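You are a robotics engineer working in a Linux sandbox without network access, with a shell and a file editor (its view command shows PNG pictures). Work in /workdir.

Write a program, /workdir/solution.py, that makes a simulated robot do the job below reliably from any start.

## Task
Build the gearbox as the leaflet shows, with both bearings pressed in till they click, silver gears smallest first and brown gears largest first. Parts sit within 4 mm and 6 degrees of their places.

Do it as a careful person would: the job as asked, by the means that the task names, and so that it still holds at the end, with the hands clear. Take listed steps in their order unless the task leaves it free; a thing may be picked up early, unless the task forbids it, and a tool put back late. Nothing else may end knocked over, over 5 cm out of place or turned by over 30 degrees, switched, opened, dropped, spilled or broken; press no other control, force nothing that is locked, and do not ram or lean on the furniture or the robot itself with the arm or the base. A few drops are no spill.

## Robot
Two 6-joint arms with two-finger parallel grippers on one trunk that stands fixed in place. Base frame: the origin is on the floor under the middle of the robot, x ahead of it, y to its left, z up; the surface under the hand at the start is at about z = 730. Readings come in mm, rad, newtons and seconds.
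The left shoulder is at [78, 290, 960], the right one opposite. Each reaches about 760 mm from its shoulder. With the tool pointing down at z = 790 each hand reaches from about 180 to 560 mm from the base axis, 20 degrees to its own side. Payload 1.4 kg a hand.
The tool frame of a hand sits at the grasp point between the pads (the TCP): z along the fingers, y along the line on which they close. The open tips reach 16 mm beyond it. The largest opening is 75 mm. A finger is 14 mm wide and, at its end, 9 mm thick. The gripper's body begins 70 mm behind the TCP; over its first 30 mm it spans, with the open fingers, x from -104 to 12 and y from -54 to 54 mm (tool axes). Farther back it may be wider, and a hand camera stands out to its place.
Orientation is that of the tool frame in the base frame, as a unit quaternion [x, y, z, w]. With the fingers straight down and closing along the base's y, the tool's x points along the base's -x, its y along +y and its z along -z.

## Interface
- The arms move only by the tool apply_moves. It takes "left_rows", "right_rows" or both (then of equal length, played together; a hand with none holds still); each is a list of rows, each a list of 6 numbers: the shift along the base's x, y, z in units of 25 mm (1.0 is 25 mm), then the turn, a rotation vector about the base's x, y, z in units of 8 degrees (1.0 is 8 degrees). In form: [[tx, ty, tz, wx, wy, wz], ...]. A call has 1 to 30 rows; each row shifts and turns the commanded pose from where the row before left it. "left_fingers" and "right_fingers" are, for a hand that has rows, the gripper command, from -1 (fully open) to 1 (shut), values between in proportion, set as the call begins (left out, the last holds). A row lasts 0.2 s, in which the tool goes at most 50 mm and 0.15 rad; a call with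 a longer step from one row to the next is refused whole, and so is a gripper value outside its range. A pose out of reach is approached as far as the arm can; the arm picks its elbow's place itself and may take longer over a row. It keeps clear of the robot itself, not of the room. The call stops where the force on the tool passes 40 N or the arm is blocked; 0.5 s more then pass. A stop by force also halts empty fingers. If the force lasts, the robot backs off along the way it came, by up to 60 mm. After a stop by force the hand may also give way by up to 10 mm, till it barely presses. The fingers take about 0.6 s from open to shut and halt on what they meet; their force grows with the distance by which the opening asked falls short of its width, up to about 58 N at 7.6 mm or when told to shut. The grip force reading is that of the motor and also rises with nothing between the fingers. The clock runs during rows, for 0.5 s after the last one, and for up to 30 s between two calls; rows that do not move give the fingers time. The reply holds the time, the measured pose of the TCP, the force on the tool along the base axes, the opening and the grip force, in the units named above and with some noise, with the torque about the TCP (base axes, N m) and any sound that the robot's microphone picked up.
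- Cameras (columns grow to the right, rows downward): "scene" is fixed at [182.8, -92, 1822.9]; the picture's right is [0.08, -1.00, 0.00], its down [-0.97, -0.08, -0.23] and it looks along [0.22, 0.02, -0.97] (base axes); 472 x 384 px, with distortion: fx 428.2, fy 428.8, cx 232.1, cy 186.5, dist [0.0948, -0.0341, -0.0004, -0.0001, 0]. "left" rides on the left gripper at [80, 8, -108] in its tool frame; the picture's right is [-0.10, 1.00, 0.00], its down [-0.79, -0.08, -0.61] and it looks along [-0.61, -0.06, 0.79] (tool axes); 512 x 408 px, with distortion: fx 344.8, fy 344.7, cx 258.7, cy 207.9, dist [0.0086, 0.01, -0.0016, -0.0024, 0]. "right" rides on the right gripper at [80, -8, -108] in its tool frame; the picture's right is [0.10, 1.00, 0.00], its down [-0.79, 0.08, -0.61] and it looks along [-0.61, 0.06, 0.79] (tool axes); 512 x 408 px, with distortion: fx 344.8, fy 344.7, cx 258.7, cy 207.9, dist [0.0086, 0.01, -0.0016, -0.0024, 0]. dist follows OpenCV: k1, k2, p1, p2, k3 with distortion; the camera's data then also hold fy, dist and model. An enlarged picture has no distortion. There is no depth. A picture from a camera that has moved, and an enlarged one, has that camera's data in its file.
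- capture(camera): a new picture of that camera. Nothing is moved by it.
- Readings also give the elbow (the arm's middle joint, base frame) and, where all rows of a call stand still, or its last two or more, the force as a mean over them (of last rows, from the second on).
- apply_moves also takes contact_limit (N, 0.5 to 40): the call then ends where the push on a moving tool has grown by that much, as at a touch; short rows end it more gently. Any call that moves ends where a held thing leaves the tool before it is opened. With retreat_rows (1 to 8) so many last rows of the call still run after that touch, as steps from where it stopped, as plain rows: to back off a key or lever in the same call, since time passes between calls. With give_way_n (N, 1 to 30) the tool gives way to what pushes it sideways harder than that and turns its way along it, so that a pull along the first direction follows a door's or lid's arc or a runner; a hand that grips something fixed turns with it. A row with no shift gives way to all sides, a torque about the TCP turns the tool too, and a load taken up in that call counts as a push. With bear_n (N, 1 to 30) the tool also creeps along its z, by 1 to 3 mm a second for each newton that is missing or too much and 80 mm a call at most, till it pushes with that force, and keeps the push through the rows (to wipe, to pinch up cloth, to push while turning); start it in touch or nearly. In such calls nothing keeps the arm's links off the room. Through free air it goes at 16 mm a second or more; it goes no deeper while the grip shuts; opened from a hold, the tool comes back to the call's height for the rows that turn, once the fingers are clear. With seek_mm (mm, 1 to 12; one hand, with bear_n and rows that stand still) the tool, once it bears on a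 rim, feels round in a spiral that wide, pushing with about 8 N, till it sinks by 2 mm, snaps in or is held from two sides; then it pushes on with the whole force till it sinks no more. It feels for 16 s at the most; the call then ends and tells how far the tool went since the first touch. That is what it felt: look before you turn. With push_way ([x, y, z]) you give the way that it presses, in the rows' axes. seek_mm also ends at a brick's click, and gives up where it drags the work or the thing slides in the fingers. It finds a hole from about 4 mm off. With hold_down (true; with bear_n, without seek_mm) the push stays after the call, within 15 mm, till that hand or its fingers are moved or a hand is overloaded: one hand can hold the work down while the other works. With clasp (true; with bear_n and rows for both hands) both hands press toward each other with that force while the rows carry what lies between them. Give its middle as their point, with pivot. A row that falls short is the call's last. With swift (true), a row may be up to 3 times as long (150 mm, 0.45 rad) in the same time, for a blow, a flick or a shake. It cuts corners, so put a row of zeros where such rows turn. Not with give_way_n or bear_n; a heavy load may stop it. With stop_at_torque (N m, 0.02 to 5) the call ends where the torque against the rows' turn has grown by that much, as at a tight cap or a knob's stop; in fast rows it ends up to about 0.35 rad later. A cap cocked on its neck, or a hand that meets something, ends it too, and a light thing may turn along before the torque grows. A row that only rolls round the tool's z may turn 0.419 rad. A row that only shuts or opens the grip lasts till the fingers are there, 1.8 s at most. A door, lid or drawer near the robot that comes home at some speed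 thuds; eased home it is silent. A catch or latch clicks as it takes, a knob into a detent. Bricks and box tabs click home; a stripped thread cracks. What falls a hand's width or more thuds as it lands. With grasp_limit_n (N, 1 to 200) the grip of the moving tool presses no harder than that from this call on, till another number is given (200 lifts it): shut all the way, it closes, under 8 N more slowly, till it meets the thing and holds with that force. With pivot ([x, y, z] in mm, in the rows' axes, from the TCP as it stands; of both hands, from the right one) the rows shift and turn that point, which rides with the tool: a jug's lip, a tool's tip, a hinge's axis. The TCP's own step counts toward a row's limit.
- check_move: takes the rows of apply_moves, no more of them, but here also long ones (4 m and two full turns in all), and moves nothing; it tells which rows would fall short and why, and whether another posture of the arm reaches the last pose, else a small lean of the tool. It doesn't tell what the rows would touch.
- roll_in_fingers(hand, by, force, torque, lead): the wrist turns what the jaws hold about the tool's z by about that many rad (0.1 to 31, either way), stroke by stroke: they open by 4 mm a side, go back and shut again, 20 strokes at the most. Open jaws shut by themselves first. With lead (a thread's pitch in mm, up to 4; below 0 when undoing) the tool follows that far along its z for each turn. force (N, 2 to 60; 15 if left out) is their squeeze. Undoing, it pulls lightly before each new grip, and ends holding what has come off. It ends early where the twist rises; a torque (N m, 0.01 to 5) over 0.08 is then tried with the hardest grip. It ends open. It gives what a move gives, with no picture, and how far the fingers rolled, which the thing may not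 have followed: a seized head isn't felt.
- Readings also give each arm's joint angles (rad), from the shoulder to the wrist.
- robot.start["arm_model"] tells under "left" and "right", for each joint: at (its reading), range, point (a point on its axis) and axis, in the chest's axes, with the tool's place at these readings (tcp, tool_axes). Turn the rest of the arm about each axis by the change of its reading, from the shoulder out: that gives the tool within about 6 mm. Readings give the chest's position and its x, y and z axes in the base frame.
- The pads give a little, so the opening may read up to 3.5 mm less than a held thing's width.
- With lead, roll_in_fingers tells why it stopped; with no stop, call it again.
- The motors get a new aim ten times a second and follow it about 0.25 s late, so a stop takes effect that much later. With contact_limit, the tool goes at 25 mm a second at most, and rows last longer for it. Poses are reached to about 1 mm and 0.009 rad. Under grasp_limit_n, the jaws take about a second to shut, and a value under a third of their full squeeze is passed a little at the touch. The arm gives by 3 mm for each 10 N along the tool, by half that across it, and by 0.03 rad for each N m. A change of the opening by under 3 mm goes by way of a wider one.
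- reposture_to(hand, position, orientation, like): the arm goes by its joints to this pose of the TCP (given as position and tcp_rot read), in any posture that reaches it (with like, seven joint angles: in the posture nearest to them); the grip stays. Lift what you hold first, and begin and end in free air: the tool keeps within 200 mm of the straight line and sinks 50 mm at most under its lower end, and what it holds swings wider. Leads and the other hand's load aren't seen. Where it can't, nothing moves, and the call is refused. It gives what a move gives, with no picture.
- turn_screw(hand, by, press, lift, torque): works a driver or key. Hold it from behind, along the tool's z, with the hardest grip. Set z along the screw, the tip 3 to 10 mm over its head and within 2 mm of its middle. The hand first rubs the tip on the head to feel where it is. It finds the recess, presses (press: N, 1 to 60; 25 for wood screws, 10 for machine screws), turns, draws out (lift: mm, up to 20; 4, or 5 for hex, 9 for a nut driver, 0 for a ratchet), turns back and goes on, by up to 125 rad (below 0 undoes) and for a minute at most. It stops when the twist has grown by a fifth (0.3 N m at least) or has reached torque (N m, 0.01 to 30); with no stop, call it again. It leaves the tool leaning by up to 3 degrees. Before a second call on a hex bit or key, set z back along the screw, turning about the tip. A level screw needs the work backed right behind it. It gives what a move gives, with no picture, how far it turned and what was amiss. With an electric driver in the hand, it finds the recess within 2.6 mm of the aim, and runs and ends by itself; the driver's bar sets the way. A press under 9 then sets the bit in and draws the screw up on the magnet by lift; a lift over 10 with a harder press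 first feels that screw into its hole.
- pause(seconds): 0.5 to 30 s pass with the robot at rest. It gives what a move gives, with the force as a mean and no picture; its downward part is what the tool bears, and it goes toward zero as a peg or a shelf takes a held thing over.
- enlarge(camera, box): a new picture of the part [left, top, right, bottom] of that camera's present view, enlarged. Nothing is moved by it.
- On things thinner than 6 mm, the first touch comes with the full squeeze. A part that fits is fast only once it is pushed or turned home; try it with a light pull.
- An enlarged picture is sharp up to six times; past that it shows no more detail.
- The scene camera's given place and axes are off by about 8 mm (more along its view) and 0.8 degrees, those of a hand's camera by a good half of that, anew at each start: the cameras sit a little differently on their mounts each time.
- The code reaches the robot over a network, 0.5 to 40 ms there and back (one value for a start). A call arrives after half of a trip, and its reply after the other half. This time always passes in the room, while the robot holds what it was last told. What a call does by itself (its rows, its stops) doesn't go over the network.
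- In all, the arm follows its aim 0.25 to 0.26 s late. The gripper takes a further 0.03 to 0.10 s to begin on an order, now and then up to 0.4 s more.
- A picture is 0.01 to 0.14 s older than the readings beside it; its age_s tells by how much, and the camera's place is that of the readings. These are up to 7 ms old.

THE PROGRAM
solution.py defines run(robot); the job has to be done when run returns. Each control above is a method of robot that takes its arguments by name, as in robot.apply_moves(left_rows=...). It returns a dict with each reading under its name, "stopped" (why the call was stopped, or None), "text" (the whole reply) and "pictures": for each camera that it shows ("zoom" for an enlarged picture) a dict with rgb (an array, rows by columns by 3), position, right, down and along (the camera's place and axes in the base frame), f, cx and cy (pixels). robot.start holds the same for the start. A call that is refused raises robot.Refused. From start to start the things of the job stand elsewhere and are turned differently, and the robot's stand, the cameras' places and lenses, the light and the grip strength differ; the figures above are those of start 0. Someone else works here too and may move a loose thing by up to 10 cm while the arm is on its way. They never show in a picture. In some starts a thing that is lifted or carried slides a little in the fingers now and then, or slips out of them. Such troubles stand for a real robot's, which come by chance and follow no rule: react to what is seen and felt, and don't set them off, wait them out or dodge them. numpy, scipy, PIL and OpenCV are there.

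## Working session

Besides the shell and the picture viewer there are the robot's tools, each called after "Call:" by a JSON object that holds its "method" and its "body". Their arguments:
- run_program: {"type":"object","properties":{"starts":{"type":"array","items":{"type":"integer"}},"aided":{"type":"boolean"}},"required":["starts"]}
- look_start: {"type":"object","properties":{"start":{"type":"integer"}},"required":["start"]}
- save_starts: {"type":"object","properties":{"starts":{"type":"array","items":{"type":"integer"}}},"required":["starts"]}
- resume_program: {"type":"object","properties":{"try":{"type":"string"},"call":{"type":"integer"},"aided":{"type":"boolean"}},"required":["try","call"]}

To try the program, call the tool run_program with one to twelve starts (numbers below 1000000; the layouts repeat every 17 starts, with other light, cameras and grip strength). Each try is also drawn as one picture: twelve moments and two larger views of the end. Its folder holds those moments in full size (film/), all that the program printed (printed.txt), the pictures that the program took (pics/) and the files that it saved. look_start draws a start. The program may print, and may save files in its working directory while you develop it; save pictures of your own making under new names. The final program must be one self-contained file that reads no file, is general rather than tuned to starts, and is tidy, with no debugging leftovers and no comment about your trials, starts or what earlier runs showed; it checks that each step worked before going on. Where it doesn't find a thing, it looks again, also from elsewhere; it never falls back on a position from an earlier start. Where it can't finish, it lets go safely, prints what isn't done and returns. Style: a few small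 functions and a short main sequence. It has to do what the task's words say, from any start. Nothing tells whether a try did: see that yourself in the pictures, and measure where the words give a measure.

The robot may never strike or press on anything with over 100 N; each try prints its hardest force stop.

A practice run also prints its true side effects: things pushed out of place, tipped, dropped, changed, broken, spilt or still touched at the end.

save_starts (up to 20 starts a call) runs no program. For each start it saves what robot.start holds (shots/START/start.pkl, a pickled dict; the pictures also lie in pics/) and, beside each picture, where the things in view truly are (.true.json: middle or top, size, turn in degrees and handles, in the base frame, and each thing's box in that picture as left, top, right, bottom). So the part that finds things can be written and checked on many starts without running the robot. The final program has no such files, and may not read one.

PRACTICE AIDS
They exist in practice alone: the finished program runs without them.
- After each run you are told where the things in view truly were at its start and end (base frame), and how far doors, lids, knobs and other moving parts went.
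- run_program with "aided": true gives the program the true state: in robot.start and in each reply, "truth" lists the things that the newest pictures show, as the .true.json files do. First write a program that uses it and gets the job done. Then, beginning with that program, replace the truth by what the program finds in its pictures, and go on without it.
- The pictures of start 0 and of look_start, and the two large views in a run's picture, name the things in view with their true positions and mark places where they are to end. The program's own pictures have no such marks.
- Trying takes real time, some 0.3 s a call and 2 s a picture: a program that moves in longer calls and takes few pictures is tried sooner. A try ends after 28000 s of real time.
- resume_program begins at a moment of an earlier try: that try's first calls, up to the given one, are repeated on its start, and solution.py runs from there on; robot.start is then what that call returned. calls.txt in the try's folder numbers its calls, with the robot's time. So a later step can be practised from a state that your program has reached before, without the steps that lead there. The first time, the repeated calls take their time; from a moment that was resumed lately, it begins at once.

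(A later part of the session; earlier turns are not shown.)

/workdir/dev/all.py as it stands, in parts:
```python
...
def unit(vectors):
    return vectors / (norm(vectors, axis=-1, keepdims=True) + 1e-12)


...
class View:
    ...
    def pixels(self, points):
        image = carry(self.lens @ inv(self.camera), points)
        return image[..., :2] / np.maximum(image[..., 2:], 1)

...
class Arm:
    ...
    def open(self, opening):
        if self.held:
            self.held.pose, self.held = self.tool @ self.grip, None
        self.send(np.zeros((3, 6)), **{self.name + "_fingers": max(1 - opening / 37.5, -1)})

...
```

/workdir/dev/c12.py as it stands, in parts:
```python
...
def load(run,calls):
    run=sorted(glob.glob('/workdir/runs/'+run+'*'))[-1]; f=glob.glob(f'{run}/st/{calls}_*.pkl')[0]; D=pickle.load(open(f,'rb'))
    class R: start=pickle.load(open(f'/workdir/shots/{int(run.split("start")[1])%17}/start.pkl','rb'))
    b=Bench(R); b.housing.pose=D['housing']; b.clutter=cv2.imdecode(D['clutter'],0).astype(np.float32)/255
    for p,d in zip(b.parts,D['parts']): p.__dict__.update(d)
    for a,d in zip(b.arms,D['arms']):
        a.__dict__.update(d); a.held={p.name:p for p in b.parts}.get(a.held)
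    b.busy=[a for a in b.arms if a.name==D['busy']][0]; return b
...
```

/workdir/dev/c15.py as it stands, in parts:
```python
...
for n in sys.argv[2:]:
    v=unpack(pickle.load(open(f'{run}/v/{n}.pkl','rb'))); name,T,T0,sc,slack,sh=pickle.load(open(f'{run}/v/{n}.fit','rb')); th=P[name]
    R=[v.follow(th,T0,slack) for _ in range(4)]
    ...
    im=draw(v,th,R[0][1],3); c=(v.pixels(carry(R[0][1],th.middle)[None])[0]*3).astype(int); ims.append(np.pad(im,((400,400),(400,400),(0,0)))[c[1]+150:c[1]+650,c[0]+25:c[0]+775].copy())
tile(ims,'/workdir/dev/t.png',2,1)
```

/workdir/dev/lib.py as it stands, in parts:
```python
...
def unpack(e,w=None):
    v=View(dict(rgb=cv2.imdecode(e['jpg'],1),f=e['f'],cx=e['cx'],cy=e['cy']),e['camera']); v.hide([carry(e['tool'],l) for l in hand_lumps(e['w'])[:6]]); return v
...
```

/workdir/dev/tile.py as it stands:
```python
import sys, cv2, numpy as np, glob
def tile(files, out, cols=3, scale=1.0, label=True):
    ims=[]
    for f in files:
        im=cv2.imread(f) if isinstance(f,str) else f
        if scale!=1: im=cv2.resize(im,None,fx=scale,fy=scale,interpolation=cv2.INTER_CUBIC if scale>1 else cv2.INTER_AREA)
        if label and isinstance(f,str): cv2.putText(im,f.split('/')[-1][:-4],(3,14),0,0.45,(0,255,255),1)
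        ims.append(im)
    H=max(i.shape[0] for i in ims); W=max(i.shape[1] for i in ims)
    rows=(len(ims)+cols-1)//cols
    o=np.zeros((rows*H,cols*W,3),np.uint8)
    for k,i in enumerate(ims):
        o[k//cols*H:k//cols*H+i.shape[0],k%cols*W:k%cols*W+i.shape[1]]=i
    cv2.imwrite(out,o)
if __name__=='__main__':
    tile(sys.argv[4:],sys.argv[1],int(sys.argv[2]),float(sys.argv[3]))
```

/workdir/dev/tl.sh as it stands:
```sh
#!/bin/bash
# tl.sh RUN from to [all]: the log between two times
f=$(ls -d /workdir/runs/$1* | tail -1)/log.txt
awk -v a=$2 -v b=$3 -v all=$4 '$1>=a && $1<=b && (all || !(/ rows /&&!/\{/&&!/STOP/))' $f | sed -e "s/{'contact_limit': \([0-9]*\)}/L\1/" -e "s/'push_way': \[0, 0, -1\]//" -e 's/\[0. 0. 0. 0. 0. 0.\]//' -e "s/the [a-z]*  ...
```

```bash
cd /workdir/dev; ./tl.sh 029_start19 165 262 | cut -c1-170 | grep -v plan.*cost\ [0-9]\\. | head -40; ./tl.sh 029_start22 375 394 all | cut -c1-150; ./tl.sh 029_start22 530 600 | cut -c1-150
```

```text
 172.3 see#48 housing 0.83 c1.0 [321. 94.4 752.1] d [1.6 0.8 2.1] tilt 0.3
 172.3 see#49 large silver gear 0.93 c1.0 [221.3 118.8 737.8] d [2. -1.9 -0.2] tilt 0.3
 172.3 plan large silver gear cost 42.7 right slant 35 off 2 pitch 35 head 159 skew 0 play 14 at [221.3 118.8 737.8]
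 187.0 r rows 3 fingers -0.57 -> [231.9 109.8 860.6] F [0.3 1.2 0.4] w 58.8 s0.59 
 191.6 r rows 20 [-4.3 6.6 -77.5 -0.8 3.7 -0.2] L14 -> [227.2 115.9 788.3] F [-1.4 -0.7 0.9] w 58.8 s0.78 
 191.6 see#51 large silver gear 0.36 c1.0 [220.8 119.5 738.2] d [-0.5 0.7 0.4] tilt 0.9
 191.6 PRINT Trying again: the large silver gear is not where it should be.
 199.2 == survey
 216.5 see#53 large silver gear 0.91 c1.0 [219.2 121.3 737.9] d [1. -1.8 -4.5] tilt 0.1
 216.5 map small bearing [481 426 733] 0.98; large bearing [404 140 739] 0.85; silver shaft [415 342 764] 0.69; brown shaft [309 327 775] 0.75; large brown gear [495 85 7
 216.5 == pick large silver gear calls 130
 216.5 plan large silver gear cost 43.9 right slant 40 off 2 pitch 40 head 162 skew 0 play 14 at [219.2 121.3 737.9]
 232.2 see#54 housing 0.84 c1.0 [319.8 95.4 751.6] d [0.4 1.9 1.6] tilt 0.3
 232.2 see#55 large silver gear 0.94 c1.0 [221.3 118.7 737.6] d [2.2 -2.6 -0.4] tilt 0.1
 232.2 plan large silver gear cost 51.6 right slant 40 off 2 pitch 40 head 159 skew 0 play 7 at [221.3 118.7 737.6]
 248.4 r rows 3 fingers -0.39 -> [234.5 110.3 861.7] F [-3.2 -3.4 -0.3] w 52.1 s0.72 
 253.1 r rows 21 [-5.7 5.6 -79.4 -1. 4.6 -0.8] L14 -> [227.3 116.2 782.2] F [-2.3 -3. 0.9] w 52.1 s0.71 
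 253.1 see#57 large silver gear 0.31 c1.0 [219.7 118.1 737.7] d [-1.6 -0.6 0.1] tilt 0.9
 253.1 PRINT Trying again: the large silver gear is not where it should be.
 261.2 == survey
 377.8 r rows 21 [271.4 444. -138.6 26.6 3.7 41.4] -> [477.5 2.8 867.8] F [-3.6 -1. 0.4] w 25.7 s0.37 
 380.9 r rows 3 fingers 0.18 -> [471.9 0.6 863.1] F [2.3 1.2 0.7] w 30.5 s0.32 
 386.3 r rows 20 [-0.8 34.7 -67.4 -0. -0. -0.6] L14 -> [475. 37.1 798.5] F [-5.2 -2.9 1.8] w 30.5 s0.40 
 386.3 see#88 silver shaft 0.69 c1.0 [465.4 38.9 746.7] d [2.3 -1.7 -0.2] tilt 100.4
 388.4 r rows 7 [-0.5 -2.1 -18.1 -1. -1.9 0.1] L14 -> [473.2 34.3 780. ] F [0.7 0.4 1.5] w 30.5 s0.22 
 388.4 see#89 silver shaft 0.67 c1.0 [465.2 40.8 747.2] d [-0.2 1.9 0.6] tilt 100.6
 388.4 steer off 0.53
 390.4 r rows 6 [0.5 0.1 -24.5 -0. -0. 0. ] L14 -> [473.9 35.3 760. ] F [-0.3 -0.6 5.9] w 30.6 s0.23 
 390.4 see#90 silver shaft 0.70 c1.0 [463.9 40. 745.5] d [-1.3 -0.8 -1.8] tilt 100.7
 391.3 r rows 1 [-0.2 -0.1 -3.9 -0. 0. -0. ] L14 -> [472.4 36.2 759.4] F [-0.8 -2. 9.7] w 30.6 s0.22 
 391.3 see#91 silver shaft 0.71 c1.0 [463.5 42.7 744.5] d [-0.4 2.7 -1. ] tilt 100.7
 392.2 r rows 1 [-0.3 0.2 -4.1 0. -0. -0. ] L14 -> [471.6 36.7 757.9] F [-1.9 -4.9 14.2] w 30.4 s0.22 
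 392.2 see#92 silver shaft 0.73 c1.0 [461.2 41.9 743.3] d [-2.3 -0.8 -1.2] tilt 100.8
 393.1 r rows 1 [-0.5 0.3 -4. -0. 0. -0. ] L14 -> [471.3 36.2 758. ] F [0.8 -5.8 18.3] w 30.3 s0.21 
 393.1 see#93 silver shaft 0.72 c1.0 [462.1 42.8 743.4] d [0.8 0.9 0. ] tilt 100.6
 393.1 PRINT Trying again: the fingers did not get down round the silver shaft.
 530.6 == deliver right silver shaft calls 311
 530.6 see#118 silver shaft 0.51 c1.0 [314.1 -265.9 854.4] d [-0.3 0.2 0.3] tilt 97.1
 530.6 hold silver shaft [-0.9 0.2 12. ] slant 65.8 side -0.3 w 15.2
 530.6 == set_down right calls 312
 549.0 r rows 24 [51.8 36.7 -85.3 0.8 -1.8 1.4] L14 -> [502.1 -221.6 805.1] F [-2.5 -1.2 0.8] w 15.2 s0.00 
 551.7 r rows 9 [2.8 0.4 -39. 0.1 0.1 -1.1] L8 -> [516.9 -219.1 784.6] F [-3. -1.9 8.6] w 15.2 s0.00 STOP force
 553.5 r rows 3 fingers 0.18 -> [517. -219.5 785. ] F [-1.8 -0.3 4.5] w 30.1 s0.00 
 558.4 == pick silver shaft calls 320
 558.4 plan silver shaft cost 2.1 right slant 20 off 0 pitch 24 head 37 skew 0 play 14 at [527. -212.3 773.3]
 564.2 see#119 silver shaft 0.38 c1.0 [510.3 -224.6 738.3] d [-16.7 -12.3 -35. ] tilt 14.6
 564.2 PRINT Trying again: the silver shaft is not where it should be.
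 564.2 == survey
 567.9 see#121 silver shaft 0.25 c1.0 [568. -34.7 787.7] d [-4.6 -1.7 7.1] tilt 64.5
 571.4 see#123 silver shaft 0.35 c0.9 [337.5 -145.1 762.9] d [0.6 0.6 2.3] tilt 5.0
 571.4 see#124 silver shaft 0.39 c0.7 [381.1 -181. 776.3] d [1.2 -0.5 8.1] tilt 4.6
 571.4 see#125 silver shaft 0.47 c1.0 [483.5 -230.3 758.7] d [3.7 -0.3 -5.3] tilt 85.7
 576.0 see#127 silver shaft 0.29 c1.0 [570.7 -229.7 753.9] d [-8.2 -4.7 12.8] tilt 69.0
 576.0 see#128 silver shaft 0.33 c1.0 [497.1 -334.9 796.6] d [-0.1 -0.1 2.2] tilt 6.5
 580.1 see#130 silver shaft 0.70 c1.0 [496.8 -236.1 739.8] d [-0.8 -0.5 2.1] tilt 94.7
 580.1 map silver shaft [497 -236 740] 0.70; brown shaft [321 -185 775] 0.79; large brown gear [510 87 743] 0.64; small silver gear [263 269 738] 0.91
 580.1 == pick silver shaft calls 343
 580.1 plan silver shaft cost 95.5 right slant -90 off 0 pitch 8 head 36 skew 0 play 14 at [496.8 -236.1 739.8]
 586.1 see#131 silver shaft 0.65 c1.0 [496.8 -234.4 741.7] d [0. 1.7 1.9] tilt 95.4
 586.1 plan silver shaft cost 96.3 right slant -100 off 0 pitch 5 head 36 skew 0 play 14 at [496.8 -234.4 741.7]
 595.8 r rows 3 fingers 0.18 -> [496.2 -233.3 858.2] F [-5. -1.1 -0.7] w 30.1 s0.43 
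```

```bash
cd /workdir/dev; grep -B4 -A3 "left the tool" ../runs/024_start10/log.txt | sed -e 's/head pan.*//' -e 's/  */ /g' | cut -c1-150; grep -E "hold " ../runs/024_start10/log.txt ../runs/029_start31/log.txt | cut -d: -f2 | sed 's/  */ /g' | awk '{printf "%s | ", $0} NR%2==0 {print ""}' | cut -c1-200
```

```text
 509.5 steer off 0.62
 512.3 r rows 10 [ -0.2 0.6 -42.8 0. -0. 0. ] {'contact_limit': 14} -> [ 520.9 -311.9 787.7] F [-1. -0.3 -0.2] w 34.5 s0.00 
 512.3 see#109 brown shaft 0.79 c1.0 [ 520.2 -311.8 771.4] d [-0.9 1.7 -0.3] tilt 0.9
 514.3 r rows 5 [0. 0. 0. 0. 0. 0.] {'right_fingers': 1} -> [ 521.4 -311.7 787.1] F [1.1 0.4 6.3] w 19.5 s0.00 
 517.2 r rows 17 [ 0. 0. 108.3 0. 0. 0. ] -> [ 524.1 -311.6 875.7] F [1.1 0.5 1.1] w 0.1 s0.00 STOP the held thing left the tool; th
 517.2 PRINT Trying again: the right arm was stopped on its way.
 520.0 r rows 3 [0. 0. 0. 0. 0. 0.] {'right_fingers': 0.08799999999999997} -> [ 523. -311.7 875.5] F [-4.4 -0.1 -0.7] w 34.0 s0.00 
 520.0 == survey
--
 621.0 steer off 1.18
 622.5 l rows 4 [ -0.5 -1.1 -15.4 0. 0. 0. ] {'contact_limit': 14} -> [507.1 12.9 750.9] F [-3.5 2.4 0.6] w 66.8 s0.02 
 622.5 see#132 large brown gear 0.57 c1.0 [509.6 11.5 735.6] d [-0.6 1. -0.8] tilt 0.6
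 624.4 l rows 5 [0. 0. 0. 0. 0. 0.] {'left_fingers': 1} -> [507.8 12.9 750.4] F [-4.5 4.1 1. ] w 52.1 s0.02 
 627.0 l rows 18 [ 0. 0. 113.2 0. 0. 0. ] -> [509.3 11.2 826.6] F [ 0.3 -0.7 1.1] w 0.0 s0.27 STOP the held thing left the tool; th
 627.0 PRINT Trying again: the left arm was stopped on its way.
 630.1 l rows 3 [0. 0. 0. 0. 0. 0.] {'left_fingers': -0.792} -> [511.6 9.7 825.4] F [-5.1 2.8 -0.3] w 67.7 s0.29 
 631.8 l rows 6 [ 0. 0. 33.8 -0. 0. 0. ] -> [513.1 9.3 852.9] F [-0.4 -0.1 -1.5] w 67.7 s0.48 
--
1127.5 steer off 1.00
1129.1 r rows 4 [ -0.7 -0.7 -16.4 -0. -0. 0. ] {'contact_limit': 14} -> [ 489.4 -127.5 756.4] F [0.2 0.4 1.7] w 60.3 s0.20 
1129.1 see#225 medium brown gear 0.61 c1.0 [ 490.3 -126.6 740.1] d [-0.8 0.2 0.4] tilt 0.3
1131.0 r rows 5 [0. 0. 0. 0. 0. 0.] {'right_fingers': 1} -> [ 489.5 -125.9 754.5] F [-5.8 -2.4 1.7] w 45.5 s0.22 
1134.0 r rows 17 [ 0. 0. 108.6 -0. -0. 0. ] -> [ 489.8 -125.3 841.5] F [1.9 1.9 1.3] w 0.0 s0.57 STOP the held thing left the tool; th
1134.0 PRINT Trying again: the right arm was stopped on its way.
1137.0 r rows 3 [0. 0. 0. 0. 0. 0.] {'right_fingers': -0.6213333333333333} -> [ 491. -125.7 838.3] F [-0.8 -1.7 -1. ] w 61.1 s0.54 
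1138.4 r rows 3 [ 0. 0. 20.2 -0. 0. 0. ] -> [ 494.4 -124.2 860.8] F [2.1 1. 0.8] w 61.1 s0.70 
 167.7 hold small bearing [ 1.2 -0.2 19.9] slant 25.1 side -0.0 w 26.4 |  181.7 hold small bearing [ 2.1 0.1 17.8] slant 25.1 side -0.0 w 26.4 | 
 268.6 hold large bearing [ 0.9 0.3 15.4] slant 5.0 side -0.0 w 38.6 |  280.6 hold large bearing [ 1.4 0.4 14.8] slant 5.0 side -0.0 w 38.5 | 
 353.8 hold silver shaft [ 1.2 0.3 11.5] slant 33.1 side -0.4 w 15.2 |  368.6 hold silver shaft [ 1.5 0.3 11.1] slant 32.9 side -0.4 w 15.2 | 
 411.3 hold brown shaft [ 2.8 0.2 11.5] slant 80.6 side -0.0 w 19.4 |  465.1 hold brown shaft [ 1.9 0.2 11.4] slant 65.2 side -0.2 w 19.6 | 
 546.1 hold brown shaft [ 2.7 0.3 12.4] slant 20.4 side -0.8 w 19.4 |  558.0 hold brown shaft [ 2.9 0.3 12.2] slant 20.3 side -0.8 w 19.4 | 
 679.3 hold large brown gear [ 3.3 0.1 15.9] slant 20.3 side 0.0 w 52.2 |  690.1 hold large brown gear [ 3.3 0.1 15.9] slant 20.3 side 0.0 w 52.2 | 
 732.8 hold small silver gear [ 1.8 -0.1 15.7] slant 5.3 side -0.0 w 29.0 |  742.4 hold small silver gear [ 1.8 -0.1 15.7] slant 5.3 side -0.0 w 29.0 | 
 769.5 hold small silver gear [ 1.9 0. 15.4] slant 5.3 side -0.0 w 29.0 |  798.6 hold small silver gear [ 1.9 0. 15.5] slant 5.3 side -0.0 w 29.0 | 
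 894.0 hold small silver gear [ 1.1 0.1 14.7] slant 5.1 side -0.0 w 29.5 |  905.4 hold small silver gear [ 0.5 0.1 15.5] slant 5.1 side -0.0 w 29.5 | 
 932.5 hold small silver gear [ 0.8 0.1 15.1] slant 5.1 side -0.0 w 29.5 |  966.9 hold small silver gear [ 0.6 0. 15.3] slant 5.1 side -0.0 w 29.5 | 
1055.1 hold small silver gear [ 1.5 -0. 16.5] slant 5.3 side 0.0 w 29.3 | 1065.8 hold small silver gear [ 1.4 0.2 16.4] slant 5.3 side 0.0 w 29.3 | 
1172.5 hold medium brown gear [ 0.5 0.3 14. ] slant 5.4 side 0.0 w 46.0 | 1184.8 hold medium brown gear [ 0.6 0.3 14. ] slant 5.4 side 0.0 w 46.0 | 
1228.1 hold medium silver gear [ 0.7 0.4 16.1] slant 5.2 side 0.0 w 36.1 | 1240.6 hold medium silver gear [ 0.8 0.4 16. ] slant 5.2 side 0.0 w 36.1 | 
1281.5 hold small brown gear [ 1.4 0.3 16.6] slant 4.7 side -0.0 w 37.6 | 1289.5 hold small brown gear [ 1.4 0.3 16.6] slant 4.7 side -0.0 w 37.6 | 
1332.9 hold large silver gear [ 0.9 0.2 14.8] slant -0.2 side 0.0 w 44.3 | 1341.9 hold large silver gear [ 0.5 0.2 15.1] slant -0.2 side -0.0 w 44.3 | 
1399.2 hold bridge [ 1.8 0.1 16.5] slant 5.0 side 0.0 w 17.2 | 1411.7 hold bridge [ 2. 0.1 17.6] slant 5.0 side 0.0 w 16.8 | 
 197.7 hold medium brown gear [-4.5 0.4 15.8] slant -20.0 side -7.0 w 46.3 |  276.5 hold bridge [-1.6 -0.2 19.7] slant -0.7 side 3.6 w 17.0 | 
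 333.1 hold small bearing [ 3.8 0.3 16.3] slant 22.1 side -0.0 w 26.7 |  346.7 hold small bearing [ 3.8 0.3 16.3] slant 22.1 side -0.0 w 26.7 | 
 433.8 hold large bearing [ 2.4 0. 16.3] slant 5.1 side 0.0 w 38.6 |  447.9 hold large bearing [ 2.8 0.1 15.2] slant 5.1 side 0.0 w 38.6 | 
 555.8 hold silver shaft [ 0.3 0.1 11.1] slant 89.5 side 0.0 w 15.0 |  620.0 hold silver shaft [-1.8 -0. 12.1] slant 66.4 side -0.0 w 15.3 | 
 683.8 hold silver shaft [ 0. 0.1 11.7] slant 20.3 side -0.4 w 15.0 |  697.9 hold silver shaft [-0.2 0.1 12. ] slant 20.5 side -0.1 w 14.9 | 
 744.8 hold brown shaft [ 0. 0.1 13.3] slant 30.6 side -0.1 w 19.3 |  758.7 hold brown shaft [ 0.2 0.1 13. ] slant 30.5 side -0.2 w 19.3 | 
 807.7 hold large brown gear [ 1.2 0.1 16.2] slant 9.9 side 0.0 w 52.0 | 
```

```bash
cd /workdir/dev; cat > q.py <<'E'
from lib import *
run='/workdir/runs/029_start31'; G=np.array([426,-47,757.]); ims=[]
for n in range(154,200):
    try: e=pickle.load(open(f'{run}/v/{n}.pkl','rb'))
    except: continue
    v=unpack(e); u=v.pixels(G)
    if 10<u[0]<500 and 10<u[1]<400 and v.shown[int(u[1]),int(u[0])]:
        im=cv2.getRectSubPix(v.rgb[:,:,::-1].copy(),(128,128),tuple(map(float,u))); im=cv2.resize(im,None,fx=2,fy=2,interpolation=cv2.INTER_CUBIC)
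        cv2.putText(im,'%d %.2f'%(n,unit(v.eye-G)[0]),(3,14),0,.5,(0,255,255),1); ims.append(im)
tile(ims,'/workdir/dev/t.png',5,1)
E
python3 q.py
```

```text
(no output)
```

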